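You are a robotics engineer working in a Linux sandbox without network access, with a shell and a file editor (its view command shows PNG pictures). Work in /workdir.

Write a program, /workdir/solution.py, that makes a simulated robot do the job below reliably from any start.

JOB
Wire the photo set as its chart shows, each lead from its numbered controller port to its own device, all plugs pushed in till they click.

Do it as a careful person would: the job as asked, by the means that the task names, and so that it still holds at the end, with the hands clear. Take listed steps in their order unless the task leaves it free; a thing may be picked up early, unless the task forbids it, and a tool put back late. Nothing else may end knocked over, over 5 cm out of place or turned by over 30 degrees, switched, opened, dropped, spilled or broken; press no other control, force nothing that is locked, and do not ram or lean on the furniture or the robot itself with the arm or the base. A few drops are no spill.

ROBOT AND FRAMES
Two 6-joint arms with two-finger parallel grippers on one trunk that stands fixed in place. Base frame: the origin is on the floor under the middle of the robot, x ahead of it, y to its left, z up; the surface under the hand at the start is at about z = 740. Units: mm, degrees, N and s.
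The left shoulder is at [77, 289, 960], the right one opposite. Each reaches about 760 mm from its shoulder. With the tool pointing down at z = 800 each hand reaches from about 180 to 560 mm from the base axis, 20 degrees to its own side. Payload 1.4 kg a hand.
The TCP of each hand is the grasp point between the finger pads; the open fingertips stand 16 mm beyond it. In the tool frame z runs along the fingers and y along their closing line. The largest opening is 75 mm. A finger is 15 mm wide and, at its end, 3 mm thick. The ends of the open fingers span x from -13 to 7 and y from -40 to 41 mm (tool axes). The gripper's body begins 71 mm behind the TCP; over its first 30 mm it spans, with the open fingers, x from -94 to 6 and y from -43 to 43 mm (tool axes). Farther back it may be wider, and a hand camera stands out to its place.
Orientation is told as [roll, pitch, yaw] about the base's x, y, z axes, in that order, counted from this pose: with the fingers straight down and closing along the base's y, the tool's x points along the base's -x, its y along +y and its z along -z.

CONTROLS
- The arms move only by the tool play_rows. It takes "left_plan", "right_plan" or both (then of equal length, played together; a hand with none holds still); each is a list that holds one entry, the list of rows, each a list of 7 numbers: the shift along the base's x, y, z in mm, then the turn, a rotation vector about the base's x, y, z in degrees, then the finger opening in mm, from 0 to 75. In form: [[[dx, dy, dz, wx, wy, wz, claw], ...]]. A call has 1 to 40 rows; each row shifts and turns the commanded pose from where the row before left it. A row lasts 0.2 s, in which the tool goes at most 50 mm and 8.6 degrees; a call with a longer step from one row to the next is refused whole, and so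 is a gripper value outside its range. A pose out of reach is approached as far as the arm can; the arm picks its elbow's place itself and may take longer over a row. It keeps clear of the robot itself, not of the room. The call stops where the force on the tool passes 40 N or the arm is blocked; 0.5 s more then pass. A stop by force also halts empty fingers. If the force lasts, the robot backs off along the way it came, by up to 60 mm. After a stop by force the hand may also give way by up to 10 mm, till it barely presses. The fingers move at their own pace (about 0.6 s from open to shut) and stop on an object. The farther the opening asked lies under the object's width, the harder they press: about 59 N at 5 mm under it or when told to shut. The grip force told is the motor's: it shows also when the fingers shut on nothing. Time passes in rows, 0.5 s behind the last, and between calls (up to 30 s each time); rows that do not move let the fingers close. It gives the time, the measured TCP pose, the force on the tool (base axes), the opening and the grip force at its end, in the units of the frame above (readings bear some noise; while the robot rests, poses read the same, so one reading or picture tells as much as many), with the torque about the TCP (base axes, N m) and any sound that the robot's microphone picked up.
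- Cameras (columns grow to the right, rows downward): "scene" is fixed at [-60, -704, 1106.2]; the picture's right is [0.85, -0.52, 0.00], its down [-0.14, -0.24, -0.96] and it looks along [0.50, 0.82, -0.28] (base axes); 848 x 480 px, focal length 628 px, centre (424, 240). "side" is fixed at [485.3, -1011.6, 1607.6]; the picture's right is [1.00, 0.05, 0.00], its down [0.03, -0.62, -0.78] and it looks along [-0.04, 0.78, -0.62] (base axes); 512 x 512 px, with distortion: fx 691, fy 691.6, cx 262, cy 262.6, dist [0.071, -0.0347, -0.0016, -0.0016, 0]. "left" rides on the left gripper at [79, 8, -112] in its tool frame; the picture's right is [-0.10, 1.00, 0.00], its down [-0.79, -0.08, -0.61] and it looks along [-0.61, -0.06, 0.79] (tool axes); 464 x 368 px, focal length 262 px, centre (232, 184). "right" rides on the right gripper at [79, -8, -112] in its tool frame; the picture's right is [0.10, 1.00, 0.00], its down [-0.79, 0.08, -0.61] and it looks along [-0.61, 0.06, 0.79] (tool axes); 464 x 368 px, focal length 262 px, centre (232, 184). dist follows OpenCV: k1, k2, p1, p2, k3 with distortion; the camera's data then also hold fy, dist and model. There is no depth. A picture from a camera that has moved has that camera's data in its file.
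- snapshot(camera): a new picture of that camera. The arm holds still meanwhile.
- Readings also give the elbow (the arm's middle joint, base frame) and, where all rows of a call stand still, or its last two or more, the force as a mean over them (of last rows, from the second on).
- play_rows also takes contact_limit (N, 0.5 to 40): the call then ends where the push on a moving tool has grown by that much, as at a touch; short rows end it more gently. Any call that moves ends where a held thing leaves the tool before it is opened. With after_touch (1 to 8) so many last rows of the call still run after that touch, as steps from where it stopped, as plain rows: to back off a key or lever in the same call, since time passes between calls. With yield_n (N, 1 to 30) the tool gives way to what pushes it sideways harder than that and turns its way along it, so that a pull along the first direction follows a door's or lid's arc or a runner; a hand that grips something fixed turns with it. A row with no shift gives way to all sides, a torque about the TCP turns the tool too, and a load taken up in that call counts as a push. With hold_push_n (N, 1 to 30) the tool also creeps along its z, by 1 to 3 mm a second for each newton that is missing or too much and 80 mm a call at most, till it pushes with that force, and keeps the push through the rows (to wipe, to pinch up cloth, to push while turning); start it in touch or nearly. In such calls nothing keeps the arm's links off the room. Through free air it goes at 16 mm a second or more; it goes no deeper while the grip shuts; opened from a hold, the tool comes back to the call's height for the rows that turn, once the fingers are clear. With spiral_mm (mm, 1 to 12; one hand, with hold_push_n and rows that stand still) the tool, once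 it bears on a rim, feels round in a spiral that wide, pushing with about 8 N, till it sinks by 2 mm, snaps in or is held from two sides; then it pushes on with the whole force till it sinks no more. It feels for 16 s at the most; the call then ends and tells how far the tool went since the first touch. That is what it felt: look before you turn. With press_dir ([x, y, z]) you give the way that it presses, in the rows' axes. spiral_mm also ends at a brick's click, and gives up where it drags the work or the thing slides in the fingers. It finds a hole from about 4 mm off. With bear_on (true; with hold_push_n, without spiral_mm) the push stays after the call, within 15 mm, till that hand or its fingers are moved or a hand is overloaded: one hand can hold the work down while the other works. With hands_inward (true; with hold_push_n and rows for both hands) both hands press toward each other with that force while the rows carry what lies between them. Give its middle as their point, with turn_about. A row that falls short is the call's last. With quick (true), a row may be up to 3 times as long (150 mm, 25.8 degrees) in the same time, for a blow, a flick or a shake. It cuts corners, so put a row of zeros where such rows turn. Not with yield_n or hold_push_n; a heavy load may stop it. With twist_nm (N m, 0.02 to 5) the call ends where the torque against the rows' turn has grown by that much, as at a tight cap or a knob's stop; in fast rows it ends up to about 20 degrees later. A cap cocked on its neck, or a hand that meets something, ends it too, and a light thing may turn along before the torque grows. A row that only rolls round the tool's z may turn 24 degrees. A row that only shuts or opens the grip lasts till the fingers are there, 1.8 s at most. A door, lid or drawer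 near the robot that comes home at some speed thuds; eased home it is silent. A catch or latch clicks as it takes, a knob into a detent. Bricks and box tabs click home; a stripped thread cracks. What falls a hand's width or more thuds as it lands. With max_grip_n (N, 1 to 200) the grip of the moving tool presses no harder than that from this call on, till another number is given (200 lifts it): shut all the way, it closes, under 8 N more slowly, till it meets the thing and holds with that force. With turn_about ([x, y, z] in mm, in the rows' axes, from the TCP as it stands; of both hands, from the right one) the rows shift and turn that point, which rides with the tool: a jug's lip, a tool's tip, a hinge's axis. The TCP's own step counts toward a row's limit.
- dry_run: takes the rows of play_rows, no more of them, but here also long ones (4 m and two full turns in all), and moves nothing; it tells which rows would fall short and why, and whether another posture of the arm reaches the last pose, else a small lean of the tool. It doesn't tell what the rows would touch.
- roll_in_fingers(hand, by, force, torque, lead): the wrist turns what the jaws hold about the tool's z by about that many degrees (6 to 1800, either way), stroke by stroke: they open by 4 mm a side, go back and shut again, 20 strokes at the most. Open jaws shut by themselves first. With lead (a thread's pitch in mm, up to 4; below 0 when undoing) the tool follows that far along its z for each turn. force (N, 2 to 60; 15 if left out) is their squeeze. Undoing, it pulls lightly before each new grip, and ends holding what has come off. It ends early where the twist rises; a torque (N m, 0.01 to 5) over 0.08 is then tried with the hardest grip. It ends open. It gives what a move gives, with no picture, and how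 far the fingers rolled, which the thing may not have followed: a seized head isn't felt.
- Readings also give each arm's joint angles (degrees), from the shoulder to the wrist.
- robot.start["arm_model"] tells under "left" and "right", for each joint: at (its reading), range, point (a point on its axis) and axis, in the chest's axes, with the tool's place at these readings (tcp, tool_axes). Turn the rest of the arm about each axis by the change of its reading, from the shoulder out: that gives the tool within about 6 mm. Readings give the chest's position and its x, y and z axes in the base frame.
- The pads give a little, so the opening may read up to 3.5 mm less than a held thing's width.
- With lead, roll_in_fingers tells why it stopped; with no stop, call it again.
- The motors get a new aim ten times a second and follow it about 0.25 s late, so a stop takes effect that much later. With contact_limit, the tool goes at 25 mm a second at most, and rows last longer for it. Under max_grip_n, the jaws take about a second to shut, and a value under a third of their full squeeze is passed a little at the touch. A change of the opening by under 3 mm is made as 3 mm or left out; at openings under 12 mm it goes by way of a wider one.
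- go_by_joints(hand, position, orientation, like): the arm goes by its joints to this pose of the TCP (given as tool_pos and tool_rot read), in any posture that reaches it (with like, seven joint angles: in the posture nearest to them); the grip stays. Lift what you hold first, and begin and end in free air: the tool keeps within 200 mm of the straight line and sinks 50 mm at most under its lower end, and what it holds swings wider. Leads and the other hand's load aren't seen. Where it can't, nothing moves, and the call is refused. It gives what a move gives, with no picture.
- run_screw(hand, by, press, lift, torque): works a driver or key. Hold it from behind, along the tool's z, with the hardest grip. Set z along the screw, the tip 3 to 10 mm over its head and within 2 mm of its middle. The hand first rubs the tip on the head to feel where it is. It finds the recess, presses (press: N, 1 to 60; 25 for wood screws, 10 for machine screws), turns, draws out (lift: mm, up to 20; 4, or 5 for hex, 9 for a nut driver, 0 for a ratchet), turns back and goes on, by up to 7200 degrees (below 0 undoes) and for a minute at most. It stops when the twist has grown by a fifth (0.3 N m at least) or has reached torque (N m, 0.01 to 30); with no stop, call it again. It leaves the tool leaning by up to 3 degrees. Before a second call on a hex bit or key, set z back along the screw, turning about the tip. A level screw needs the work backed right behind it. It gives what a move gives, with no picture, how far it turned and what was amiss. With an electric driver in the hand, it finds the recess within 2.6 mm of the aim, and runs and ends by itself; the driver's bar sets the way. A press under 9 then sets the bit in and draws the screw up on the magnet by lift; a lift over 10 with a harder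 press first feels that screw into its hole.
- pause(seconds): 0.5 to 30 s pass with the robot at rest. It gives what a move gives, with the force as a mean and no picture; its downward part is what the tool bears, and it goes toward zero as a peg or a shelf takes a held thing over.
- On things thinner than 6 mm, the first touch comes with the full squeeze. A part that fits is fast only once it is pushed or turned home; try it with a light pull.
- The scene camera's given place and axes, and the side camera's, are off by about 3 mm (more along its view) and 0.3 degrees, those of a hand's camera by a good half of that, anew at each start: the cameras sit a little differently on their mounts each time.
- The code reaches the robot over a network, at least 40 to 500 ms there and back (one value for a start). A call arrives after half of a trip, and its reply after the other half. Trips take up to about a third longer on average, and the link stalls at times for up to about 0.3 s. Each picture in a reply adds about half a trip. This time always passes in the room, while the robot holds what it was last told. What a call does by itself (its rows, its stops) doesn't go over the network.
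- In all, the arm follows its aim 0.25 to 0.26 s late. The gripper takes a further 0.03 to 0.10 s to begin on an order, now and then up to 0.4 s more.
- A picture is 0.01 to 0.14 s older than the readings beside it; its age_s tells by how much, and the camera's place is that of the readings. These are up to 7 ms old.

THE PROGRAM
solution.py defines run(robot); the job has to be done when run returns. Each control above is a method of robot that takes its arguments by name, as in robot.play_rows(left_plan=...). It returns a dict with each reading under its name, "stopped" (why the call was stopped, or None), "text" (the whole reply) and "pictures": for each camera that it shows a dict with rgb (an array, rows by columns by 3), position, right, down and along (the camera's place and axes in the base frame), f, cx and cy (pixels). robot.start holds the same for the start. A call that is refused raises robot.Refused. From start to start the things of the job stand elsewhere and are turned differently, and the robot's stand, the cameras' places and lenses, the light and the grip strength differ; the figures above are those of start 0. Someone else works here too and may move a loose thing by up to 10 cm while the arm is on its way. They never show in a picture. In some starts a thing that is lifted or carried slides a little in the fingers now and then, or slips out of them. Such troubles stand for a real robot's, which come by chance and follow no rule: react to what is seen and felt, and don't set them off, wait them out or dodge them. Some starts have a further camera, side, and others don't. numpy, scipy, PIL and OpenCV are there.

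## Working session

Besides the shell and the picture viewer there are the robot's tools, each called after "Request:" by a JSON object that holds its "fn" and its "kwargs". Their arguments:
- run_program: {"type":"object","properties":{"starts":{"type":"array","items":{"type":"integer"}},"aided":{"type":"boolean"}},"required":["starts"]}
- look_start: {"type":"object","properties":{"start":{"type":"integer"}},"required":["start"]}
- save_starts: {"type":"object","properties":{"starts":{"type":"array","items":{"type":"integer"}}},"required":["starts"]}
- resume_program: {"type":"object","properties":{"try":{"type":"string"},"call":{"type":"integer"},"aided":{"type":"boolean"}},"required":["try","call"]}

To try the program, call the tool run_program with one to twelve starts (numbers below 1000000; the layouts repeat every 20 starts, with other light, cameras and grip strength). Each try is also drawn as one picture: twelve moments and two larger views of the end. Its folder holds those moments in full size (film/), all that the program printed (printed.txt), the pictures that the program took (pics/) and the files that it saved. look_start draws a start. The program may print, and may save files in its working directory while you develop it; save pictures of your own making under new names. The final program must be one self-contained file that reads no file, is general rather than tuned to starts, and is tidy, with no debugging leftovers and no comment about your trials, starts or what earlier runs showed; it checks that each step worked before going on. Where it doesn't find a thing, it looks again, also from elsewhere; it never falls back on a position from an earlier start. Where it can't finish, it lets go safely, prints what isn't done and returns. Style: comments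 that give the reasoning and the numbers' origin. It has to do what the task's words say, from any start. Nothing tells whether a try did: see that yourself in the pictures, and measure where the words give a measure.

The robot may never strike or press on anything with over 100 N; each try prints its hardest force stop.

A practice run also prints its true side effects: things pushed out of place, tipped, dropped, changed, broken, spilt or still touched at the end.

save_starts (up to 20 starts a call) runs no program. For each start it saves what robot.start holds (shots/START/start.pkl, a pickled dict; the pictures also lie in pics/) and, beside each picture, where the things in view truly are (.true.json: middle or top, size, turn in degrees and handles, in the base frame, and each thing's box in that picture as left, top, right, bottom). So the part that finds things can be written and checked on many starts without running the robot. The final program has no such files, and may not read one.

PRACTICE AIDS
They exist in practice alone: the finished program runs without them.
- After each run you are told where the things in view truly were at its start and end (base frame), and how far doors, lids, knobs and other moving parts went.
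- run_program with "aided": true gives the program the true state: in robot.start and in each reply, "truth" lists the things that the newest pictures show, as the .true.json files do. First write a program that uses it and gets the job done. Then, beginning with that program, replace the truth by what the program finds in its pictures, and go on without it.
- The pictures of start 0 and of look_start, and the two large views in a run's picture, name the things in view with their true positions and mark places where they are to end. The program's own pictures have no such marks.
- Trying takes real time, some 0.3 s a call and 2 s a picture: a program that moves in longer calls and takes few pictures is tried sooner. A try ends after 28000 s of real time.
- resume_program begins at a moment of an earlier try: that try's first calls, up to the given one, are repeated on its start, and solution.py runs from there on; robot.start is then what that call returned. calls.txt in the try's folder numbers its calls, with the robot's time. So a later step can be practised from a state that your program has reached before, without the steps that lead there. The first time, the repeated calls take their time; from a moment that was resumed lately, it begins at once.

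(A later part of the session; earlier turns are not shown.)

```bash
cd /workdir; cat src/2_vision.py
```

```text
# ----------------------------------------------------------------------------- vision

def sample(image, pixels):
    """Bilinear values of an image at any array of pixel places."""
    flat = np.nan_to_num(pixels).reshape(-1, 2).astype(np.float32)
    rows = np.pad(flat, ((0, 1024 - len(flat) % 1024), (0, 0))).reshape(-1, 1024, 2)
    values = cv2.remap(image, rows, None, cv2.INTER_LINEAR, borderMode=cv2.BORDER_REPLICATE)
    shape = image.shape[2:]
    return values.reshape((-1,) + shape)[:len(flat)].reshape(pixels.shape[:-1] + shape)


def ramp(values, low, high):
    return np.clip((values - low) / (high - low), 0, 1)


# The rims that show of a held plug: place along it, radius, the arc that shows (from the top),
# and how much its contrast and the lead's colour inside and outside count.
HELD_RIMS = [
    (12.2, 5.6, span(60, 10), 1.0, 0.6, -0.6),                      # front
    (-12.2, 5.65, np.r_[70:131:10, -130:-69:10], 0.6, 0.5, 0),      # rear, at its sides
    (-12.2, 5.5, span(60, 10), 1.4, 0, 0),                          # rear, against the body
    (-13.0, 3.8, span(80, 20), 0.9, 0, 0),                          # foot of the strain relief
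]


class View:
    """A picture and the place of its camera."""

    def __init__(self, picture):
        self.place = np.array(picture["position"], float)
        self.axes = tidy([picture["right"], picture["down"], picture["along"]])
        self.focal = np.array([picture["f"], picture.get("fy", picture["f"])])
        self.centre = np.array([picture["cx"], picture["cy"]]) - 0.5
        self.dist = picture.get("dist")
        # In logarithms a shadow shifts the brightness and leaves the colour alone.  The
        # added 12 and 4 grey levels keep the grain of dark parts small.
        smooth = cv2.GaussianBlur(np.asarray(picture["rgb"], np.float32), (0, 0), 0.7)
        logs, finer = np.log(smooth + 12), np.log(smooth + 4)
        self.tone = np.dstack([logs.mean(2), logs[..., 0] - logs[..., 2]])   # light, warmth
        self.vivid = 2 * logs - logs.mean(2, keepdims=True)                  # colour counts twice
        self.hue = np.dstack([finer[..., 0] - finer[..., 1], finer[..., 2] - finer[..., 1],
                              finer[..., 1]])
        self.free = np.ones(smooth.shape[:2], np.float32)
        self.free[[0, 1, -2, -1]] = self.free[:, [0, 1, -2, -1]] = 0

    def pixels(self, local):
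        """Pixel places of points in the camera's axes; far off for those out of its view."""
        flat = local[..., :2] / np.maximum(local[..., 2:], 1)
        square = (flat ** 2).sum(-1, keepdims=True)
        if self.dist is not None:
            k1, k2, p1, p2, k3 = self.dist
            flat = (flat * (1 + square * (k1 + square * (k2 + square * k3))
                            + 2 * (flat @ [p2, p1])[..., None]) + square * [p2, p1])
        return np.where((square < 2) & (local[..., 2:] > 20),
                        flat * self.focal + self.centre, -1e3)

    def project(self, points):
        return self.pixels((points - self.place) @ self.axes.T)

    def shows(self, pixels):
        return sample(self.free, pixels) > 0.99

    def cover(self, pieces, margin):
        """Marks convex things, given by their corners, as being in the way."""
        mask = np.zeros(self.free.shape, np.uint8)
        for corners in pieces:
            local = (corners.reshape(-1, 3) - self.place) @ self.axes.T
            pixels = local[:, :2] / np.maximum(local[:, 2:], 10) * self.focal + self.centre
            cv2.fillConvexPoly(mask, cv2.convexHull(pixels.round().astype(np.int32)), 1)
        self.free[cv2.dilate(mask, np.ones((2 * margin + 1,) * 2, np.uint8)) > 0] = 0

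    def across(self, points, normals, tangents):
        """Pixel places of outline points, and the outline's outward direction there."""
        pixels = self.project(points)
        side = unit(self.project(points + tangents) - pixels) @ [[0, 1], [-1, 0]]
        outward = ((self.project(points + normals) - pixels) * side).sum(-1, keepdims=True)
        return pixels, side * np.sign(outward)

    # ---- the set

    def edge_votes(self, pixels, sides):
        """For each set of outline pixels, how many lie on an edge of the right direction.
        Edges of over 3 % contrast count alike, so that print does not outvote outlines."""
        blurred = cv2.GaussianBlur(self.tone * np.float32([1, 2.5]), (0, 0), 1.8)
        gx, gy = (cv2.Sobel(blurred, cv2.CV_32F, *order) / 8 for order in ((1, 0), (0, 1)))
        xx, xy, yy = (gx * gx).sum(2), (gx * gy).sum(2), (gy * gy).sum(2)
        field = np.dstack([xx - yy, 2 * xy]) * (self.free / (xx + yy + 0.017 ** 2))[..., None]
        doubled = np.c_[sides[:, 0] ** 2 - sides[:, 1] ** 2, 2 * sides[:, 0] * sides[:, 1]]
        return np.concatenate([(sample(field, part) * doubled).sum((1, 2)) for part in pixels])

    def edge_matches(self, reach):
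        """The set's outline against the picture, looked for within reach pixels.
        Gives points, pixel directions, misses in pixels and weights."""
        points, normals, tangents, pale = set_outline(self.place)
        pixels, sides = self.across(points, normals, tangents)
        keep = self.shows(pixels + 3 * sides) & self.shows(pixels - 3 * sides)
        points, pixels, sides, pale = points[keep], pixels[keep], sides[keep], pale[keep]
        steps = span(reach + 1, 0.5)
        profile = sample(self.tone, pixels[:, None] + sides[:, None] * steps[:, None])
        light, warmth = (profile[:, 2:] - profile[:, :-2]).transpose(2, 0, 1)
        # Going outward, the picture gets lighter at a dark box, and warmer (wood) at both.
        rise = np.where(pale[:, None], 2.5 * warmth + 0.4 * np.abs(light), light + warmth)
        steps, inner = steps[2:-2], rise[:, 1:-1]
        peaks = (inner >= rise[:, :-2]) & (inner >= rise[:, 2:])
        liked = peaks * np.sqrt(np.maximum(inner, 0)) * np.exp(-0.5 * (steps / reach) ** 2)
        best, each = liked.argmax(1), np.arange(len(points))
        before, top, after = (rise[each, best + k] for k in range(3))
        shift = np.clip((before - after) / np.minimum(before - 2 * top + after, -1e-6), -1, 1)
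        weight = ramp(top, 0.025, 0.12) * peaks[each, best]
        return points, sides, steps[best] + shift / 4, weight

    def ring_matches(self):
        """Like edge_matches, for the empty sockets within 300 mm (farther ones blur away).
        On dark boxes they show as light rings, on pale boxes as dark dots."""
        found = []
        patch = grid(span(10.5, 0.5), span(10.5, 0.5)).reshape(43, 43, 2) @ [Y, Z]
        radii = np.linalg.norm(patch[10:-10, 10:-10], axis=-1)
        for name, socket in SOCKETS.items():
            point, ray = mouth(name), mouth(name) - self.place
            pixel = self.project(point)
            if np.linalg.norm(ray) > 300 or unit(ray)[0] < 0.45 or not self.shows(pixel):
                continue
            if socket.pale:
                shape = ramp(radii - (3.1 if socket.wide else 2.1), -0.8, 0.8)
            else:
                shape = np.exp(-((radii - (3.7 if socket.wide else 2.9)) / 0.9) ** 2)
            seen = sample(self.tone, self.project(point + patch))[..., 0]
            likeness = cv2.matchTemplate(seen, shape.astype(np.float32), cv2.TM_CCOEFF_NORMED)
            i, j = np.unravel_index(likeness.argmax(), likeness.shape)
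            if likeness[i, j] > 0.55 and 0 < min(i, j) and max(i, j) < len(likeness) - 1:
                top = np.maximum(likeness[i - 1:i + 2, j - 1:j + 2] - 0.7 * likeness[i, j], 0)
                place = (patch[i + 10:i + 13, j + 10:j + 13] * top[..., None]).sum((0, 1))
                miss = self.project(point + place / top.sum()) - pixel
                found += [np.r_[point, side, miss @ side, 1] for side in np.eye(2)]
        rows = np.array(found).reshape(-1, 7)
        return rows[:, :3], rows[:, 3:5], rows[:, 5], rows[:, 6]

    def match_set(self, reach):
        """Normal equations for a shift and turn of the camera that would lay the set onto
        the picture, and the counts of outline points that fit and that are in view."""
        edges = self.edge_matches(reach)
        # Points of one edge share their errors: about eight of them tell as much as a ring.
        groups = [(*edges[:3], edges[3] / 8)] + [self.ring_matches()] * (reach <= 6)
        points, sides, miss, weight = (np.concatenate(part) for part in zip(*groups))
        slope = np.stack([((self.project(points + 0.1 * axis) - self.project(points))
                           * sides).sum(1) * 10 for axis in (X, Y, Z)], 1)
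        rows = -np.c_[slope, np.radians(np.cross(points - self.place, slope))]
        # A match is good to 0.4 px in the picture and 0.5 mm in the model.
        variance = 0.4 ** 2 + 0.5 ** 2 * (slope ** 2).sum(1)
        weight = weight / variance / (1 + miss ** 2 / (2 * variance + (reach / 3) ** 2)) ** 2
        fitting = (edges[3] * (np.abs(edges[2]) < 1.2)).sum()
        return rows.T @ (rows * weight[:, None]), rows.T @ (weight * miss), fitting, len(edges[0])

    # ---- the plugs

    def table_hue(self):
        """The table's colour and brightness in this picture, or None if it hardly shows."""
        pixels = self.project(grid(np.arange(-230, -10, 6.0), span(500, 6), [0.0]))
        pixels = pixels[self.shows(pixels)]
        return np.median(sample(self.hue, pixels), 0) if len(pixels) > 100 else None

    def likeness(self, colour, table):
        """Per pixel, from 0 to 1: how much it looks like a lead of that colour."""
        hue, aim = self.hue - table.astype(np.float32), np.float32(COLOURS[colour])
        along = hue[..., :2] @ aim / (aim @ aim)
        aside = np.linalg.norm(hue[..., :2] - along[..., None] * aim, axis=-1)
        like = ramp(along, 0.25, 0.75) * ramp(aside - 0.25 * np.linalg.norm(aim), 0.2, 0.05)
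        if colour == "white":
            # Black things are as neutral as white ones, and blue is "whiter than white".
            like *= ramp(hue[..., 2], -1.1, -0.5)
            like *= 1 - cv2.dilate(ramp(along, 1.7, 2.1), np.ones((5, 5), np.uint8))
        return like.astype(np.float32)

    def plug_outline(self, middle, axis, shifts, width):
        """For each shift of a plug, places width pixels inside and outside its outline."""
        eye = self.place - middle
        side = unit(np.cross(axis, eye))
        up, front = np.cross(side, axis), np.sign(eye @ axis)
        rows = [np.r_[a * axis + sign * radius * side, sign * side, axis] for sign in (-1, 1)
                for a, radius in [(a, PLUG_RADIUS) for a in span(11, 2.75)]
                + [(-16, 3.3), (-19, 2.9), (-22, 2.5)]]
        # Of each end, half the rim is outline; the strain relief hides the rear one's middle.
        for end, angles in ((1, span(60, 15)), (-1, (-65, -55, -45, 45, 55, 65))):
            for c, s in zip(np.cos(np.radians(angles)), np.sin(np.radians(angles))):
                radial = -end * front * c * up + s * side
                rows.append(np.r_[end * (PLUG_HALF - 0.3) * axis + (PLUG_RADIUS - 0.4) * radial,
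                                  end * axis, np.cross(axis, radial)])
        points, normals, tangents = np.split(np.array(rows), 3, axis=1)
        sides = width * self.across(middle + points, normals, tangents)[1]
        pixels = self.project(middle + points + shifts[:, None])
        return pixels - sides, pixels + sides

    def plug_scores(self, like, middle, axis, shifts, width):
        """From 0 to 1 for each shift: how well a plug's outline parts its colour from the rest."""
        inner, outer = self.plug_outline(middle, axis, shifts, width)
        return ((sample(like, inner) - sample(like, outer)) * sample(self.free, inner)).mean(1)

    def fit_lying(self, like, plug, reach, swing):
        """The best fit of a plug on the table within reach mm and swing degrees of a guess."""
        best = plug
        for reach, swing in ((reach, swing), (reach / 5, swing / 3), (0.6, 1.5)):
            guess, best = best, None
            shifts = grid(span(reach, reach / 6), span(reach, reach / 6), [0.0])
            scale = self.focal[0] / np.linalg.norm(guess.middle - self.place)
            for angle in span(swing, swing / 3):
                axis = turn(angle * Z) @ guess.axis
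                width = np.clip(reach * scale / 5, 1.3, 3.0)
                scores = self.plug_scores(like, guess.middle, axis, shifts, width)
                if best is None or scores.max() > best.score:
                    best = Plug(guess.middle + shifts[scores.argmax()], axis, scores.max())
        return best

    def find_lying(self, like):
        """All plugs of a colour that lie on the table, the clearest first.  Beyond 480 mm, or
        from less than 25 degrees above the table, they are too small to be trusted."""
        spots = grid(np.arange(-360.0, -12, 2), span(560, 2), [PLUG_RADIUS])
        pixels, ranges = self.project(spots), np.linalg.norm(spots - self.place, axis=1)
        keep = (ranges < min(480, self.place[2] / 0.42)) & (sample(like * self.free, pixels) > 0.4)
        spots, pixels, scale = spots[keep], pixels[keep], self.focal[0] / ranges[keep]
        # Only a plug is thick enough to fill a ring of 4.5 mm radius, from any side.
        ring = np.array([turn(angle * Z)[:2, 0] for angle in range(0, 360, 30)])
        around = [sample(like, pixels[:, None] + radius * scale[:, None, None] * ring).mean(1)
                  for radius in (4.5, 12)]
        thick, plugs = around[0] * (around[1] < 0.6), []
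        while len(spots) and thick.max() > 0.55 and len(plugs) < 6:
            spot, fits = spots[thick.argmax()], []
            for angle in range(0, 360, 15):
                axis = turn(angle * Z) @ X
                shifts = grid(span(12, 2), span(3, 1.5)) @ [axis, np.cross(Z, axis)]
                scores = self.plug_scores(like, spot, axis, shifts, 2.0)
                fits.append(Plug(spot + shifts[scores.argmax()], axis, scores.max()))
            best = max(fits, key=lambda plug: plug.score + 0.4 * self.tail(like, plug))
            plugs.append(self.fit_lying(like, best, 3, 12))
            for done, radius in ((spot, 8), (plugs[-1].middle - 3 * plugs[-1].axis, 20)):
                thick[np.linalg.norm(spots - done, axis=1) < radius] = 0
        plugs.sort(key=lambda plug: -plug.score)
        return [plug for k, plug in enumerate(plugs)
                if all(np.linalg.norm(plug.middle - other.middle) > 14 for other in plugs[:k])]

    def tail(self, like, plug):
        """From 0 to 1: how surely a cable leaves the plug's rear end, farther than a pin."""
        ways = np.array([turn(angle * Z) @ plug.axis for angle in span(25, 2.5)])
        points = plug.middle - np.arange(24, 50, 3.0)[:, None, None] * ways
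        return sample(like * self.free, self.project(points)).max(1).mean()

    def fit_seated(self, like, name):
        """How far a plug stands out of a socket (0 when home), and the score of that fit."""
        shifts = grid(np.arange(-14, 3.1, 0.5), span(3.5, 0.5), [0.0])
        fits = []
        for angle in span(9, 3):
            axis = turn(angle * Z) @ X
            scores = self.plug_scores(like, mouth(name) - PLUG_HALF * axis, axis, shifts, 1.5)
            fits.append((-shifts[scores.argmax(), 0], scores.max()))
        return max(fits, key=lambda fit: fit[1])

    def fit_held(self, like, frame, guess):
        """The plug between the fingers, near a guess.  The camera sees it from behind, as a
        row of rims whose spacing tells its tilt.  A shift along the line of sight does not
        show; the first touch on the box makes up for that."""
        place, rotation = frame
        middle, side = place + rotation @ guess.middle, rotation @ Y
        shifts = grid(span(3, 0.5), span(7, 0.25))
        dislike = 0.03 * np.abs(shifts[:, 1])
        shifts = shifts @ [side, np.cross(unit(middle - self.place), side)]
        best = guess._replace(score=-1)
        # From 50 degrees on, the front rim hides behind the rear one.
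        for tilt in [tilt for tilt in guess.tilt + span(24, 1) if tilt < 50]:
            axis, scores = rotation @ held_axis(tilt), 0
            for along, radius, angles, contrast, inside, outside in HELD_RIMS:
                radial = np.array([turn(angle * axis) @ np.cross(side, axis) for angle in angles])
                points = middle + along * axis + radius * radial
                sides = self.across(points, radial, np.cross(axis, radial))[1]
                pixels = self.project(points + shifts[:, None])
                step = sample(self.vivid, pixels - sides) - sample(self.vivid, pixels + sides)
                step /= np.linalg.norm(step, axis=-1, keepdims=True) + 0.2
                scores += (contrast * np.linalg.norm(step.mean(1), axis=-1)
                           + (inside * sample(like, pixels - sides)
                              + outside * sample(like, pixels + sides)).mean(1))
            # A plug mostly stays as it was gripped: a change has to show clearly.
            scores -= dislike + 0.03 * abs(tilt - guess.tilt)
            if scores.max() > best.score:
                best = Held(guess.middle + shifts[scores.argmax()] @ rotation, tilt, scores.max())
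        return best


def locate_set(pictures):
    """The set's origin in the base frame: the place on the table where its outline gathers
    most votes in the fixed cameras.  It stands square to the robot and within its reach."""
    places = grid(np.arange(420, 640, 3.0), span(240, 3), [TABLE_HEIGHT])
    guess, votes = places.mean(0), 0
    for view in (View(pictures[name]) for name in ("scene", "side") if name in pictures):
        points, normals, tangents, _ = set_outline(view.place - guess, step=8)
        sides = view.across(points + guess, normals, tangents)[1]
        votes = votes + view.edge_votes((view.project(points + part[:, None])
                                         for part in np.array_split(places, 12)), sides)
    return places[votes.argmax()]
```

```bash
cd /workdir; cat src/3_arm.py
```

```text
# ---------------------------------------------------------------------------- the arms

JOINTS = [0, 1, 3, 4, 5, 6]          # the readings list seven; the third does not move
# Joint stiffness in N m / rad, measured by pushing on the table.  At the fingertips that is
# only about 0.2 N / mm, so pushes have to be commanded as joint offsets.
STIFFNESS = np.array([80.0, 80, 80, 15, 10, 10])
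# Friction stops a joint this many degrees short of its command, going up and going down.
LAG = np.array([[0.4, 1.25, 0.7, 1.1, 1.15, 0.95], [-0.4, -1.25, -1.3, -1.2, -0.8, -0.95]])

# The calibration.  Per joint, in degrees: its zero, its sag per N m and half its gear's play.
# Then the camera's seat (shift, turn), the set's origin, and the lean of the whole arm.
ZERO, SAG, PLAY, SEAT = (slice(k, k + 6) for k in (0, 6, 12, 18))
ORIGIN, LEAN = slice(24, 27), slice(27, 30)
# What to expect of these and how much they vary, from fits of hand pictures to the set.
USUAL = np.r_[[0.0] * 6, 0.04, 0.04, 0.04, 0.5, 0.35, 0.35, 0.18, 0, 0, 0.2, 0.22, 0.22,
              [0] * 9, 0.1, -0.8, 0]
SPREAD = np.r_[1, 1, 1, 3, 2.5, 2.5, 0.01, 0.03, 0.04, 0.15, 0.15, 0.01,
               0.07, 0.01, 0.01, 0.25, 0.2, 0.25, [1.5] * 3, [0.2] * 3, 10, 6, 3, [0.25] * 3]
# What the calibration leaves unexplained in any one posture, per joint.
LOCAL_SPREAD = np.array([0.13, 0.08, 0.1, 0.27, 0.23, 0.28])

NO_FORCE = np.zeros(3)
Chain = namedtuple("Chain", "place tool jacobian gravity pivots axes")


class Arm:
    """One arm, steered by the true angles of its links ("links") rather than by its
    motors' readings ("motors"), which are off by several degrees."""

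    def __init__(self, robot, side, origin):
        self.robot, self.side, self.reply = robot, side, robot.start
        model, chest = robot.start["arm_model"][side], np.array(robot.start["chest position"])
        self.at = np.array(model["at"])[JOINTS]
        self.limits = np.array(model["range"])[JOINTS].T
        self.points = np.array(model["point"])[JOINTS] + chest
        self.axes = unit(np.array(model["axis"])[JOINTS])
        self.tcp, self.tool = model["tcp"] + chest, tidy(model["tool_axes"]).T
        self.cal, self.cov, self.local = USUAL.copy(), np.diag(SPREAD ** 2), np.zeros(6)
        self.cal[ORIGIN] = origin
        self.motors, self.lag = self.at, LAG.copy()
        self.drift = np.zeros(6)         # from -1 to 1: the way that each motor last went
        self.strain = np.zeros(6)        # the joints' torques for the push that is commanded
        self.tug = np.zeros(6)           # joint offsets that make up for a held lead's pull
        self.gap, self.heard, self.in_doubt = self.opening(), "", True
        self.read(self.reply)
        self.command = self.motors
        place, rotation = self.chain(self.motors)[:2]
        view = View(robot.start["pictures"][side])
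        self.seat = rotation.T @ (view.place - place), rotation.T @ view.axes.T

    # ---- kinematics

    def chain(self, angles, point=np.zeros(3)):
        """The arm's model at some joint angles, in the base frame: a tool point's place, the
        tool's axes, the point's Jacobian (mm and degrees per degree), gravity's torques."""
        rotation, shift, pivots, axes = np.eye(3), np.zeros(3), np.zeros((6, 3)), np.zeros((6, 3))
        for j in range(6):
            pivots[j], axes[j] = rotation @ self.points[j] + shift, rotation @ self.axes[j]
            step = turn(axes[j] * (angles[j] - self.at[j]))
            rotation, shift = step @ rotation, step @ (shift - pivots[j]) + pivots[j]
        tcp, tool = rotation @ self.tcp + shift, rotation @ self.tool
        place = tcp + tool @ point
        # Rough weights (N) of the links will do, since the sag per N m is calibrated.
        middles = np.array([(pivots[1] + pivots[2]) / 2, (pivots[2] + pivots[3]) / 2,
                            pivots[4], pivots[5], tcp + tool @ [-35, 0, -95]])
        carried = np.triu(np.tile([12.0, 9, 4, 4, 7], (6, 1)), -1)
        levers = carried @ middles - carried.sum(1)[:, None] * pivots
        gravity = (levers[:, 0] * axes[:, 1] - levers[:, 1] * axes[:, 0]) / 1000
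        jacobian = np.c_[np.radians(np.cross(axes, place - pivots)), axes].T
        return Chain(place, tool, jacobian, gravity, pivots, axes)

    def solve(self, place, rotation, angles, point=np.zeros(3)):
        """Joint angles near the given ones for a pose of the model, or None."""
        for _ in range(30):
            at, tool, jacobian = self.chain(angles, point)[:3]
            miss = np.r_[place - at, turn_of(rotation @ tool.T)]
            if np.abs(miss).max() < 0.005:
                return angles
            step = np.linalg.solve(jacobian.T @ jacobian + 1e-4 * np.eye(6), jacobian.T @ miss)
            angles = angles + step * min(1, 15 / np.abs(step).max())
        return None

    def in_set(self, places, cal):
        """Places of the model, taken into the set's frame."""
        return (places - self.points[1]) @ turn(cal[LEAN]).T + self.points[1] - cal[ORIGIN]

    def bearings(self, motors, drift):
        """What ZERO, SAG and PLAY are multiplied by.  A link trails its motor across the
        gear's play, unless a load of over about 0.15 N m holds it to one side."""
        load = self.chain(motors).gravity - self.strain
        return np.array([np.ones(6), load, np.tanh(load / 0.12 - 1.2 * drift)])

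    def offsets(self, motors, drift):
        return (self.cal[:SEAT.start].reshape(3, 6) * self.bearings(motors, drift)).sum(0) + self.local

    def links(self):
        return self.motors + self.offsets(self.motors, self.drift)

    def frame(self):
        """The true place of GRIP and the tool's true axes."""
        place, rotation = self.chain(self.links(), GRIP)[:2]
        return self.in_set(place, self.cal), turn(self.cal[LEAN]) @ rotation

    def pose(self):
        place, rotation = self.frame()
        return np.r_[place, angles_of(rotation)]

    def links_for(self, pose, near=None):
        """Link angles for a pose, or None if it is too far.  Without near, the search starts
        from a plain posture that faces the place."""
        back, away = turn(-self.cal[LEAN]), pose[:3] + self.cal[ORIGIN] - self.points[1]
        if near is None:
            bearing = np.degrees(np.arctan2(away[1], away[0]))
            near = np.array([bearing, 40, 95, 30, 90, wrap(bearing - pose[3])])
        return self.solve(self.points[1] + back @ away, back @ attitude(*pose[3:]), near, GRIP)

    def within(self, links, margin):
        return np.clip(links, *(self.limits + self.cal[ZERO] + [[margin], [-margin]]))

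    def room(self, links, skin):
        """Least distance from the set of the hand's skin, and of the wrist's motors and the
        forearm's end, which are taken as balls of 46 mm radius."""
        place, tool, _, _, pivots, axes = self.chain(links, GRIP)
        motor = pivots[4] + 22 * axes[4] * np.sign(axes[4] @ (pivots[4] - pivots[5]))
        balls = np.array([motor, pivots[3], 0.75 * pivots[3] + 0.25 * pivots[2]])
        return min(clearance(self.in_set(place + skin @ tool.T, self.cal)),
                   clearance(self.in_set(balls, self.cal)) - 46)

    def fits(self, pose, skin, room):
        """Whether the arm can take a pose, 4 degrees inside its limits and clear of the set."""
        links = self.links_for(pose)
        return (links is not None and (self.within(links, 4) == links).all()
                and self.room(links, skin) > room)

    # ---- moving

    def track(self, motors):
        self.drift = np.clip(self.drift + (motors - self.motors) / 0.25, -1, 1)
        self.motors = motors

    def read(self, reply):
        """Takes the motors' angles from the tool's pose, which is told more finely."""
        roll, pitch, yaw = reply[self.side + "_tool_rot"]
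        rotation = turn(yaw * Z) @ turn(pitch * Y) @ turn(roll * X) @ DOWN
        rough = np.array(reply[self.side + "_joint angles"])[JOINTS]
        fine = self.solve(np.array(reply[self.side + "_tool_pos"]), rotation, rough)
        self.reply = reply
        self.track(rough if fine is None else fine)

    def send(self, commands, **options):
        """Plays joint commands, one to a row, and notes what was heard.  A stop ends it."""
        rows, (place, rotation) = [], self.chain(self.command)[:2]
        for command in commands:
            new_place, new_rotation = self.chain(command)[:2]
            step = np.r_[new_place - place, turn_of(new_rotation @ rotation.T)]
            parts = int(max(np.linalg.norm(step[:3]) / 48, np.linalg.norm(step[3:]) / 8.3)) + 1
            rows += [(step / parts).tolist() + [float(self.gap)]] * parts
            place, rotation = new_place, new_rotation
        self.command = commands[-1]
        for first in range(0, len(rows), 40):
            plan = {self.side + "_plan": [rows[first:first + 40]]}
            self.read(self.robot.play_rows(**plan, **options))
            self.heard += str(self.reply.get("heard") or "")
            if self.reply["stopped"]:            # the robot then drops its command
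                trace("STOPPED", self.reply["stopped"][:90], self.reply[self.side + "_contact_force"])
                self.command, self.strain = self.motors, np.zeros(6)
                return False
        return True

    def resync(self):
        """Rows add to a command that the robot may have cut short without a word (near its
        limits or its other arm).  This states the command anew; it needs free air."""
        place, rotation = self.chain(self.command)[:2]
        m = rotation @ DOWN
        angles = np.arctan2(m[2, 1], m[2, 2]), -np.arcsin(m[2, 0]), np.arctan2(m[1, 0], m[0, 0])
        try:
            self.read(self.robot.go_by_joints(
                hand=self.side, position=place.tolist(), orientation=np.degrees(angles).tolist(),
                like=np.insert(self.command, 2, 0).tolist()))
            self.in_doubt = False
        except self.robot.Refused:
            trace("REFUSED resync")
            self.in_doubt = True

    def path(self, poses, step):
        """Link angles along straight lines through poses, as far as the joints' limits let
        the arm follow them, or None if they lead out of its reach."""
        start, links, path = self.pose(), self.links(), []
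        for pose in poses:
            change = pose - start
            count = int(max(np.linalg.norm(change[:3]) / step, np.linalg.norm(change[3:]) / 6)) + 1
            for k in range(1, count + 1):
                links = self.links_for(start + change * k / count, links)
                if links is None:
                    return None
                path.append(self.within(links, 2.5))
            start = pose
        return path

    def follow(self, path, force=NO_FORCE, point=GRIP):
        """Moves through link angles and tells whether it could.  Each joint is commanded ahead
        by its lag in the way that it goes, and by as much as makes a tool point, if that is
        held back, push with a force.  The force changes over in the first three rows."""
        held, lag, drift = self.links(), self.lag.mean(0), self.drift
        commands, run, before = [], np.zeros(6), self.strain
        for k, links in enumerate(path):
            change = np.where(np.abs(links - held) > 0.12, links - held, 0)
            run = np.where(change * run < 0, 0, run) + change
            lag = np.where(change > 0, self.lag[0], np.where(change < 0, self.lag[1], lag))
            held, drift = held + change, np.where(change != 0, np.sign(change), drift)
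            strain = np.degrees(self.chain(links, point).jacobian[:3]).T @ force / 1000
            self.strain = before + (strain - before) * min(1, (k + 1) / min(3, len(path)))
            motors = held - self.offsets(held - self.cal[ZERO], drift)
            commands.append(motors + lag + self.tug + np.degrees(self.strain / STIFFNESS))
        self.in_doubt |= np.linalg.norm(force) > 10
        if not self.send(commands):
            return False
        self.drift = np.where(np.abs(run) > 1.5, drift, self.drift)
        # In free air, what a joint falls short by is its own friction, or a held lead's tug.
        short = (motors - self.motors) * (not force.any())
        if self.gap == 0:
            self.tug = np.clip(self.tug + 0.6 * short * (np.abs(run) > 0.3), -2.5, 2.5)
        else:
            self.lag += 0.3 * np.array([run > 1, run < -1]) * np.clip(short, -0.5, 0.5)
            self.lag = np.clip(self.lag, LAG - 0.7, LAG + 0.7)
        return True

    def move(self, pose, step, force=NO_FORCE, point=GRIP):
        """Moves in a straight line, step mm to a row.  Tells whether it could."""
        path = self.path([pose], step)
        done = path is not None and self.follow(path, force, point)
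        trace("  move", pose, "miss", self.pose() - pose, "" if done else "FAILED")
        return done

    def travel(self, goal, step=30.0):
        """Goes to a pose: straight, or drawn back from the row, or also raised and upright.
        It takes the first way that keeps 15 mm off the set (or what its ends allow), or else
        the roomiest that does not touch.  Tells whether it got there."""
        if self.in_doubt:
            self.resync()
        self.local = np.zeros(6)
        start, skin = self.pose(), hand_skin(max(self.gap, 12))
        if self.gap == 0:                        # a held plug sticks out by 27 mm
            skin = np.r_[skin, [27 * held_axis(start[5])]]
        goal, routes = np.r_[goal[:3], wrap(goal[3]), goal[4:]], [[]]
        for back, height, lean in ((-80, 0, 1), (-140, 0, 1), (-170, 130, 0.3)):
            one, two = (np.r_[min(p[0], back), p[1], max(p[2], height), p[3], p[4:] * lean]
                        for p in (start, goal))
            routes += [[one], [two], [one, two]]
        best, most, first = None, -np.inf, self.room(self.links(), skin)
        for route in routes:
            path = self.path(route + [goal], step)
            rooms = [self.room(links, skin) for links in path or []]
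            if rooms and min(rooms) > most:
                best, most = path, min(rooms)
                if most > min(15, first - 1, rooms[-1] - 1):
                    break
        done = most > min(0, first - 2) and self.follow(best)
        miss = np.linalg.norm(self.pose()[:3] - goal[:3])
        trace("  travel", self.side, goal, len(route), most, "miss", self.pose() - goal, "" if done else "FAILED")
        self.in_doubt = miss > 8
        return done and miss < 25

    def grip(self, gap, **options):
        """Sets the opening and waits for the fingers."""
        self.gap, self.tug = gap, np.zeros(6)
        self.send([self.command], **options)

    def opening(self):
        return self.reply[self.side + "_finger_gap"]

    # ---- looking

    def snap(self):
        """A picture by the hand camera, its own hand marked, placed by the calibration."""
        view = View(self.robot.snapshot(camera=self.side)["pictures"][self.side])
        rotation = view.axes.T @ self.seat[1].T
        place = view.place - rotation @ self.seat[0]
        motors = self.solve(place, rotation, self.motors)      # it may have crept since
        self.track(self.motors if motors is None else motors)
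        view.motors, view.bearings = self.motors, self.bearings(self.motors, self.drift)
        view.cover([place + piece @ rotation.T for piece in hand_pieces(self.opening())[:-3]], 4)
        self.aim(view, self.cal, self.local)
        trace("  snap", view=view, arm=self, quiet=True)
        return view

    def aim(self, view, cal, local):
        """Places a view's camera by a calibration.  Gives the change of its place and axes
        with each number of cal and local."""
        links = view.motors + (cal[:SEAT.start].reshape(3, 6) * view.bearings).sum(0) + local
        place, rotation, jacobian = self.chain(links, self.seat[0] + cal[SEAT][:3])[:3]
        view.place = self.in_set(place, cal)
        view.axes = (turn(cal[LEAN]) @ rotation @ turn(cal[SEAT][3:]) @ self.seat[1]).T
        leaning = np.r_[np.radians(np.cross(np.eye(3), place - self.points[1])).T, np.eye(3)]
        return np.hstack([jacobian * row for row in view.bearings]
                         + [block_diag(rotation, rotation), -np.eye(6, 3), leaning, jacobian])

    def fit(self, views, reaches, cal):
        """Refines a calibration till the set lies on the views, searching ever more narrowly.
        Gives it, its covariance, the views' own joint offsets, and their counts of fit."""
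        size = len(cal)
        prior = block_diag(np.linalg.inv(self.cov), *[np.diag(LOCAL_SPREAD ** -2)] * len(views))
        mean, state = (np.r_[start, np.zeros(6 * len(views))] for start in (self.cal, cal))
        for reach in reaches:
            matrix, pull, counts = prior.copy(), prior @ (mean - state), []
            for k, view in enumerate(views):
                part = np.r_[:size, size + 6 * k:size + 6 * k + 6]
                slopes = self.aim(view, state[:size], state[part[size:]])
                own_matrix, own_pull, *count = view.match_set(reach)
                matrix[np.ix_(part, part)] += slopes.T @ own_matrix @ slopes
                pull[part] += slopes.T @ own_pull
                counts.append(count)
            state = state + np.linalg.solve(matrix, pull)
        return (state[:size], np.linalg.inv(matrix)[:size, :size], state[size:].reshape(-1, 6),
                np.array(counts))

    def first_guess(self, view):
        """A rough calibration from one view: the best turn of the hand, up to 8 degrees."""
        slopes = self.aim(view, self.cal, np.zeros(6))[:, :len(self.cal)]
        points, normals, tangents, _ = set_outline(view.place, step=8)
        pixels, sides = view.across(points, normals, tangents)
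        keep = (np.abs(pixels - view.centre) < view.centre + 40).all(1)
        turns = grid(span(8, 0.7), span(8, 0.7), span(7, 1.4)) @ view.axes
        rotations = np.array([turn(vector) for vector in turns])
        pivot = view.place + 137 * view.axes[2]               # about the fingertips
        places = pivot + rotations @ (view.place - pivot)
        local = (points[keep] - places[:, None]) @ rotations @ view.axes.T
        best = view.edge_votes([view.pixels(local)], sides[keep]).argmax()
        doubt = slopes @ self.cov @ slopes.T + np.diag([10.0, 10, 10, 1, 1, 1]) ** 2
        change = np.r_[places[best] - view.place, turns[best]]
        return self.cal + self.cov @ slopes.T @ np.linalg.solve(doubt, change)

    def calibrate(self, views):
        """The first calibration.  Each view gives a guess; the one that leads to the best fit
        of all views wins.  Tells whether the set was really seen."""
        results = []
        for view in views:
            guess = self.fit([view], (14, 10, 8, 6, 4), self.first_guess(view))[0]
            results.append(self.fit(views, (14, 12, 10, 8, 6, 4, 3, 2), guess))
        cal, cov, locals_, counts = max(results, key=lambda result: result[3][:, 0].sum())
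        trace("  cal", (counts[:, 0] / np.maximum(counts[:, 1], 1)).round(2).tolist(), [int(r[3][:, 0].sum()) for r in results])
        if counts[:, 0].sum() < 0.5 * counts[:, 1].sum() + 50:
            return False
        self.cal, self.cov = cal, cov
        for view, local in zip(views, locals_):
            self.aim(view, cal, local)
        return True

    def look(self):
        """A picture that also corrects the calibration, if enough of the set fits in it.
        A good fit takes in three quarters of the outline; below that it searches more widely."""
        view = self.snap()
        best = self.fit([view], (9, 7, 5, 4, 3, 2), self.cal)
        if best[3][0, 0] < 0.75 * best[3][0, 1]:
            wider = self.fit([view], (22, 18, 14, 11, 9, 7, 5, 4, 3, 2), self.cal)
            best = wider if wider[3][0, 0] > 1.1 * best[3][0, 0] else best
        cal, cov, (local,), ((fitting, seen),) = best
        trace("", before=self.pose(), quiet=True)
        if fitting > 0.5 * seen + 8:
            self.cal, self.cov, self.local = cal, cov, local
        self.aim(view, self.cal, self.local)
        trace("  look", int(fitting), int(seen), "rings", len(view.ring_matches()[0]) // 2, view=view, arm=self)
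        return view
```

```bash
cd /workdir; cat src/4_hand.py
```

```text
# -------------------------------------------------------------------- handling the plugs

# Opening to take or leave a plug: 6 mm to spare on each side, yet slim enough for a plug
# that lies 26 mm from a box.
OPEN = 24
# What the fingers read on a plug alone (about 10.9); a miss or a second plug reads otherwise.
ON_PLUG = (9.5, 12.3)
# Scores of a plug's fit in a picture: a clear one has 0.6 to 0.9, a half hidden one less,
# and the odd patch of a pale box up to 0.47.
CLEAR, SEEN = 0.55, 0.42
# The hand leans back by one of these, or its body would meet the boxes before the plug does.
TILTS = [35, 39, 42]


def raised(pose, height):
    return pose + np.r_[height * Z, 0, 0, 0]


def backed(pose, length):
    """A pose drawn back along the fingers."""
    return pose - np.r_[length * attitude(*pose[3:]) @ Z, 0, 0, 0]


def heading(plug):
    return np.degrees(np.arctan2(plug.axis[1], plug.axis[0]))


def around(plug, along, aside):
    """Points at a lying cable's height on both sides of a plug, 1.5 mm apart."""
    aside = np.arange(*aside, 1.5)
    steps = grid(np.arange(*along, 1.5), np.r_[aside, -aside])
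    return np.r_[plug.middle[:2], 2] + steps @ [plug.axis, np.cross(Z, plug.axis)]


class Aim:
    """Places a held plug by the tip of its pin, counted from a socket's mouth."""

    def __init__(self, name, held, roll):
        self.name, self.roll, self.tilt = name, roll, held.tilt
        self.pin = 9 if SOCKETS[name].wide else 13.5
        self.tip = held.middle + (PLUG_HALF + self.pin) * held_axis(held.tilt)
        self.point = GRIP + self.tip

    def pose(self, place, rock=np.zeros(3)):
        rotation = turn(rock) @ attitude(0, self.roll, self.tilt)
        return np.r_[mouth(self.name) + place - rotation @ self.tip, angles_of(rotation)]

    def place(self, frame):
        return frame[0] + frame[1] @ self.tip - mouth(self.name)


class Hand(Arm):
    """An arm with the skills of the job."""

    def __init__(self, robot, side, origin):
        super().__init__(robot, side, origin)
        self.outward = 1 if side == "left" else -1
        self.table, self.last_seen = None, {}
        # From 320 mm up, the camera takes in 500 mm of the row and the table before it.
        self.overviews = [np.array([-225, self.outward * y, 195, 0, 0, 3.0]) for y in (330, 160, -10)]

    def park(self):
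        """High and to its own side, out of the other arm's way."""
        place = np.array([290, 450 * self.outward, 930]) - self.cal[ORIGIN]
        return self.travel(np.r_[place, 0, 0, 10])

    def survey(self):
        """Calibrates on the overviews and on nearer views with the wrist in working postures."""
        out = self.outward
        near = [(-110, 100 * out, 130, -70 * out, 0, 0), (-120, 30 * out, 85, 0, -15 * out, 35),
                (-140, 170 * out, 95, -30 * out, 10 * out, 38), (-140, 300 * out, 100, 10 * out, 0, 33)]
        self.gap = OPEN
        for shift in (0, -25):
            views = [self.snap() for pose in self.overviews + near
                     if self.travel(np.add(pose, [shift, shift, 0, 0, 0, 0]))]
            if views and self.calibrate(views):
                for colour in COLOURS:
                    plugs = [plug for view in views[:3] for plug in self.lying(view, colour)]
                    if plugs:
                        self.last_seen[colour] = max(plugs, key=lambda plug: plug.score).middle
                trace("SURVEY", self.side, self.cal[ZERO], self.cal[PLAY], self.cal[ORIGIN], {c: p[:2].round().tolist() for c, p in self.last_seen.items()})
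                return True
        return False

    # ---- finding

    def likeness(self, view, colour):
        table = view.table_hue()
        self.table = self.table if table is None else table
        return view.likeness(colour, self.table)

    def clutter(self, view):
        """Per pixel: how much it looks like any lead."""
        return np.max([self.likeness(view, colour) for colour in COLOURS], 0)

    def lying(self, view, colour):
        return [plug for plug in view.find_lying(self.likeness(view, colour)) if plug.score > SEEN]

    def above(self, place):
        """A pose that shows a place from nearly straight above.  The hand faces along the row,
        so that its body stays off the lights and its fingers hide nothing near the boxes."""
        skin = hand_skin(OPEN)
        for yaw, back in itertools.product((80, 60, 40), (-85, -115, -145)):
            pose = np.array([min(max(place[0], -230), back), place[1] + 10 * self.outward, 125,
                             -yaw * self.outward, 0, 0])
            if self.fits(pose, skin, 12):
                break
        return pose

    def find(self, colour, count):
        """The plugs of a colour on the table: looks where they were last seen, then all over."""
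        poses = self.overviews + [pose + [60, 80 * self.outward, -30, -40 * self.outward, 0, -8]
                                  for pose in self.overviews]
        if colour in self.last_seen:
            place = self.last_seen[colour]
            poses = [self.above(place)] + sorted(poses, key=lambda pose: abs(pose[1] - place[1]))
        found = []
        for pose in poses:
            if self.travel(pose):
                for plug in self.lying(self.look(), colour):
                    trace("  found", colour, plug.middle, heading(plug), plug.score, true_plug(colour, self.cal[ORIGIN], plug.middle))
                    found = sorted(found + [plug], key=lambda plug: -plug.score)
                # Two views may place the same plug some 15 mm apart; two plugs in one view
                # are at least 11 mm apart.
                found = [plug for k, plug in enumerate(found) if all(
                    np.linalg.norm(plug.middle - other.middle) > 14 for other in found[:k])]
                if sum(plug.score > CLEAR for plug in found) >= count:
                    break
        return found[:count]

    # ---- picking up

    def plan_grasp(self, plug, tilt, swing=16):
        """The pose that takes a plug with the fingertips on the table, or None.  Near a box or
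        the wrist's limit the hand leans aside or turns; the closing fingers then turn the plug."""
        choices = sorted(grid(span(swing, 8), span(15, 5)), key=lambda c: abs(c[0]) + 2 * abs(c[1]))
        for room, (yaw, roll) in itertools.product((8, 4), choices):
            pose = np.r_[plug.middle, wrap(heading(plug) + yaw), roll, tilt]
            if all(self.fits(raised(pose, height), hand_skin(OPEN), room) for height in (0, 35)):
                return pose
        return None

    def hover(self, colour, plug, plan):
        """Looks at a plug from 35 mm over the pose that plan gives for it.  What the camera
        shows from there hardly depends on the calibration.  Gives the plug, its pose and the
        view, or None if it is not there any more."""
        pose = plan(plug)
        for _ in range(3):
            if pose is None or not self.travel(raised(pose, 35)):
                return None
            view, before = self.look(), plug
            like = self.likeness(view, colour)
            plug = view.fit_lying(like, plug, 9, 15)
            trace("  close", colour, plug.middle, heading(plug), plug.score, "tails", view.tail(like, plug), view.tail(like, plug._replace(axis=-plug.axis)), true_plug(colour, self.cal[ORIGIN], plug.middle), close=(colour, plug))
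            pose = plan(plug)
            if pose is None or plug.score < SEEN:
                return None
            if np.linalg.norm(plug.middle - before.middle) < 7:
                break
        return plug, pose, view

    def crowded(self, view, plug):
        """Whether the closing fingers would catch a cable or plug beside this one: whether leads
        cover over 15 square mm of what the fingertips sweep, with 3 mm to spare."""
        pixels = view.project(around(plug, (-12, 7), (8.5, OPEN / 2 + 7)))
        area = 1.5 ** 2 * sample(self.clutter(view) * view.free, pixels).sum()
        trace("  crowd", area)
        return area > 15

    def close(self):
        """Shuts gently, so that a plug can settle, and only then with the whole force.
        Tells whether there is one plug between the fingers."""
        self.grip(0, max_grip_n=20)
        if ON_PLUG[0] < self.opening() < ON_PLUG[1] + 4:
            self.grip(0, max_grip_n=200)
        trace("GRIP", self.opening(), self.reply[self.side + "_grip_force"], self.pose())
        return self.holds()

    def holds(self):
        return self.gap == 0 and ON_PLUG[0] < self.opening() < ON_PLUG[1]

    def pick(self, colour, pose):
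        """Takes a plug off the table.  Tells how it sits in the fingers, or None."""
        # The table sets the height, and the arm's softness needs 4 N to be sure of it.
        if not (self.move(raised(pose, 5), 8) and self.move(raised(pose, -1), 2, -4 * Z)
                and self.pose()[2] < PLUG_RADIUS + 6 and self.close()):
            self.let_go()
            return None
        tilt = self.pose()[5]
        self.move(raised(self.pose(), 45), 12)
        return self.see_held(colour, Held(np.zeros(3), tilt, 0))

    def see_held(self, colour, guess):
        """How the plug sits in the fingers now, or None if it has slipped out."""
        view = self.look()
        if not self.holds():
            return None
        held = view.fit_held(self.likeness(view, colour), self.frame(), guess)
        trace("  held", colour, held.middle, held.tilt, held.score, true_held(colour, self), held=(colour, held, true_held(colour, self)))
        return held

    def let_go(self):
        """Takes the push off, opens, and draws the fingers back along themselves."""
        self.follow([self.links()] * 3)
        self.grip(OPEN)
        self.move(backed(self.pose(), 35), 10)

    def lay_down(self, colour):
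        """Puts a held plug on the table, far enough from the boxes for a new grasp."""
        x, y, _, yaw, _, tilt = self.pose()
        pose = np.array([min(x, -85), y, PLUG_RADIUS, yaw, 0, tilt])
        self.last_seen[colour] = pose[:3]
        if self.holds() and self.travel(raised(pose, 25)):
            self.move(raised(pose, -1), 5, -3 * Z)
        self.let_go()

    def clear_places(self, view, plug):
        """Places and headings that a plug could be slid to, the best first: free of leads, not
        far, and rather ahead of it, since a cable that is pushed back springs forth again."""
        clutter, options = self.clutter(view), []
        for angle, bearing, length in grid([0, -45, 45, -75, 75], range(0, 360, 30), [30, 55]):
            way, axis = turn(bearing * Z) @ plug.axis, turn(angle * Z) @ plug.axis
            goal = Plug(plug.middle + length * way, axis, 1)
            if not min(plug.middle[0], -215) <= goal.middle[0] <= -45:   # the table ends at -250
                continue
            points = around(goal, (-20, 26), (0, 27))
            local = (points - plug.middle) @ np.c_[plug.axis, np.cross(Z, plug.axis)]
            own = (np.abs(local[:, 1]) < 8) & (-60 < local[:, 0]) & (local[:, 0] < 30)
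            pixels = view.project(points[~own])
            cover = np.where(view.shows(pixels), sample(clutter, pixels), 0.05).mean()
            options.append((10 * cover + 0.1 * (1 - way @ axis) + 0.001 * length
                            + 0.003 * abs(angle) + 0.001 * abs(heading(goal)), angle, goal))
        return [option[1:] for option in sorted(options, key=lambda option: option[0])]

    def slide_clear(self, colour, plug, tilt):
        """Moves a plug that cannot be taken where it lies.  The upright fingertips, 8 mm apart,
        sit on its back like a saddle; they need no room beside it and fit either way round."""
        if not self.travel(self.above(plug.middle)):
            return
        places = self.clear_places(self.look(), plug)
        plans = [lambda plug, way=way: self.plan_grasp(plug._replace(axis=way * plug.axis), 0, 8)
                 for way in (1, -1)]
        starts = [(plan, plan(plug)) for plan in plans]
        for (angle, goal), (plan, start) in itertools.product(places, starts):
            change = np.r_[goal.middle - plug.middle, angle, 0, 0]
            if (start is not None and self.fits(start + change, hand_skin(8), 6)
                    and self.plan_grasp(goal, tilt, 0) is not None):
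                break
        else:
            return
        seen = self.hover(colour, plug, plan)
        trace("SLIDE", colour, plug.middle, heading(plug), change, seen is not None)
        if seen is not None:
            self.grip(8)
            if self.move(raised(seen[1], 11), 8) and self.move(raised(seen[1], 4), 2, -5 * Z):
                self.move(raised(seen[1] + change, 4), 5, -5 * Z)
            self.last_seen[colour] = self.pose()[:3]
            self.move(raised(self.pose(), 35), 10)
            self.grip(OPEN)

    def fetch(self, colour, tilt, loose):
        """Gets hold of one of a lead's loose plugs.  Of two it takes the one nearer to the
        boxes, whose cable then passes over nothing.  Tells how it is held, or None."""
        slides = 0
        for _ in range(8):
            plugs = sorted(self.find(colour, loose), key=lambda plug: plug.middle[0])
            if not plugs:
                return None
            plug, self.last_seen[colour] = plugs[-1], plugs[0].middle
            if self.plan_grasp(plug, tilt) is not None:
                seen = self.hover(colour, plug, lambda plug: self.plan_grasp(plug, tilt))
                if seen is None:
                    continue
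                plug, pose, view = seen
                if slides >= 3 or not self.crowded(view, plug):
                    held = self.pick(colour, pose)
                    if held is not None:
                        return held
                    self.grip(OPEN)
                    slides -= slides >= 3
                    continue
            self.slide_clear(colour, plug, tilt)
            slides += 1
        return None

    # ---- plugging in

    def stance(self, name, tilts):
        """The roll and tilt that best keep the hand's body off the lights and the camera with
        the plug home, and the room that they leave; 18 mm is all that the rocking needs."""
        skin, options = hand_skin(12), [(-np.inf, 0, tilts[0], 0)]
        for roll, tilt in grid(span(40, 5), tilts):
            pose = np.r_[mouth(name) - PLUG_HALF * X, 0, roll, tilt]
            links = self.links_for(pose)
            if links is not None and (self.within(links, 8) == links).all():
                room = self.room(links, skin[skin[:, 2] < -45])
                options.append((min(room, 18) - 0.05 * abs(roll) - 0.2 * tilt, roll, tilt, room))
        return max(options)[1:]

    def seek(self, aim, width):
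        """Feels for the socket: the pin bears on the box with 3 N and sweeps up and down in
        lanes 1.2 mm apart (it catches from 1.7 mm off), from width mm right of the socket to
        as far left.  Gives the place where the pin stays behind the hand, or None."""
        lane = -width
        if not (self.move(aim.pose([-18, lane, 9]), 8) and self.move(aim.pose([-5, lane, 8]), 5)
                and self.move(aim.pose([1, lane, 8]), 2, 3 * X, aim.point)):
            return None
        face = at = aim.place(self.frame())
        trace("TOUCH", aim.name, aim.roll, face)
        bias = np.zeros(3)                       # by the cable's pull and friction
        for k in range(int(2.5 * width) + 6):
            goal = np.array([face[0] + 1, lane, 14 if k % 2 else -14])
            if not self.move(aim.pose(goal - bias), 4, 3 * X, aim.point):
                return None
            before, at = at, aim.place(self.frame())
            middle = (before + at) / 2
            trace("SWEEP", lane, at)
            if abs(at[2] - before[2]) < 8.5:
                return middle
            bias = np.clip(bias + [0, 0.4 * (middle[1] - lane), 0.3 * middle[2]], -6, 6)
            if middle[1] > width:
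                break
            lane += 1.2 * (middle[1] < lane + 1.5)
        return None

    def push(self, aim, place):
        """Works a caught plug home, and tells whether it stayed in the socket.  Pushed straight
        it jams half way; circling by 4 degrees about its tip it walks in.  The force grows till
        the click, to a little over the 25 N that a plug may need."""
        phases, swell = np.arange(1, 21) * np.pi / 5, ramp(10 - np.abs(np.arange(-9, 11)), 0, 3)
        rocks = 4 * swell[:, None] * np.c_[0 * phases, np.cos(phases), np.sin(phases)]
        self.heard = ""
        for force in (6, 11, 15, 19, 22, 25, 27, 27):
            path = [self.links_for(aim.pose(place + 3 * X, rock), self.links()) for rock in rocks]
            done = all(links is not None for links in path) and self.follow(path, force * X, aim.point)
            at = aim.place(self.frame())
            trace("PUSH", force, at, self.pose()[3:] - [0, aim.roll, aim.tilt], self.heard, self.reply[self.side + "_contact_force"], self.opening())
            if self.clicked() or not done:
                break
            if np.linalg.norm(at[1:] - place[1:]) > 7 or not self.holds():
                return False
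            place = np.r_[at[0], place[1:]]
        return True

    def clicked(self):
        return "snap" in self.heard

    def insert(self, colour, name, held):
        """Takes the held plug into a socket and lets go; if that fails, lays it down."""
        for width in (3.6, 6, 7):
            roll, _, room = self.stance(name, [held.tilt])
            if room < 5 or not self.travel(Aim(name, held, roll).pose([-35, -4, 20])):
                break
            held = self.see_held(colour, held)
            if held is None:
                break
            roll, _, room = self.stance(name, [held.tilt])
            if room < 5:
                break
            aim = Aim(name, held, roll)
            place = self.seek(aim, width)
            if place is not None and self.push(aim, place):
                return self.let_go()
            self.move(self.pose() - [25, 0, 0, 0, 0, 0], 6)
        self.lay_down(colour)

    def standing_out(self, colour, name):
        """How far a plug of that colour stands out of a socket, or None if there is none."""
        for shift in (0, -30):
            if self.travel(self.above(mouth(name)) + [shift, shift * self.outward, 0, 0, 0, 0]):
                view = self.look()
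                out, score = view.fit_seated(self.likeness(view, colour), name)
                trace("SEATED", colour, name, out, score, true_plug(colour, self.cal[ORIGIN], mouth(name)), seated=(colour, name))
                if score > SEEN:
                    return out
        return None

    def press_home(self, name, out):
        """Takes a plug that sticks in a socket anew, square to it, and pushes it on."""
        roll, tilt, _ = self.stance(name, TILTS)
        aim = Aim(name, Held(np.zeros(3), tilt, 0), roll)
        pose = aim.pose([aim.pin - max(out, 0), 0, -1])
        if self.travel(backed(pose, 35)):
            self.look()
            if self.move(backed(pose, 10), 8) and self.move(pose, 3) and self.close():
                self.push(aim, aim.place(self.frame()))
            self.let_go()

    def connect(self, colour, name, loose, out=None):
        """Gets one of a lead's loose plugs home in a socket, or the plug that already sticks in
        it, so far out.  Tells whether it clicked, or is home and has stood a full push."""
        for _ in range(6):
            self.heard, pressed = "", out is not None
            if pressed:
                self.press_home(name, out)
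            else:
                held = self.fetch(colour, self.stance(name, TILTS)[1], loose)
                if held is None:
                    return False
                self.insert(colour, name, held)
            trace("RESULT", colour, name, self.clicked())
            if self.clicked():
                return True
            out = self.standing_out(colour, name)
            if pressed and out is not None and out < 1.5:
                return True
        return False
```

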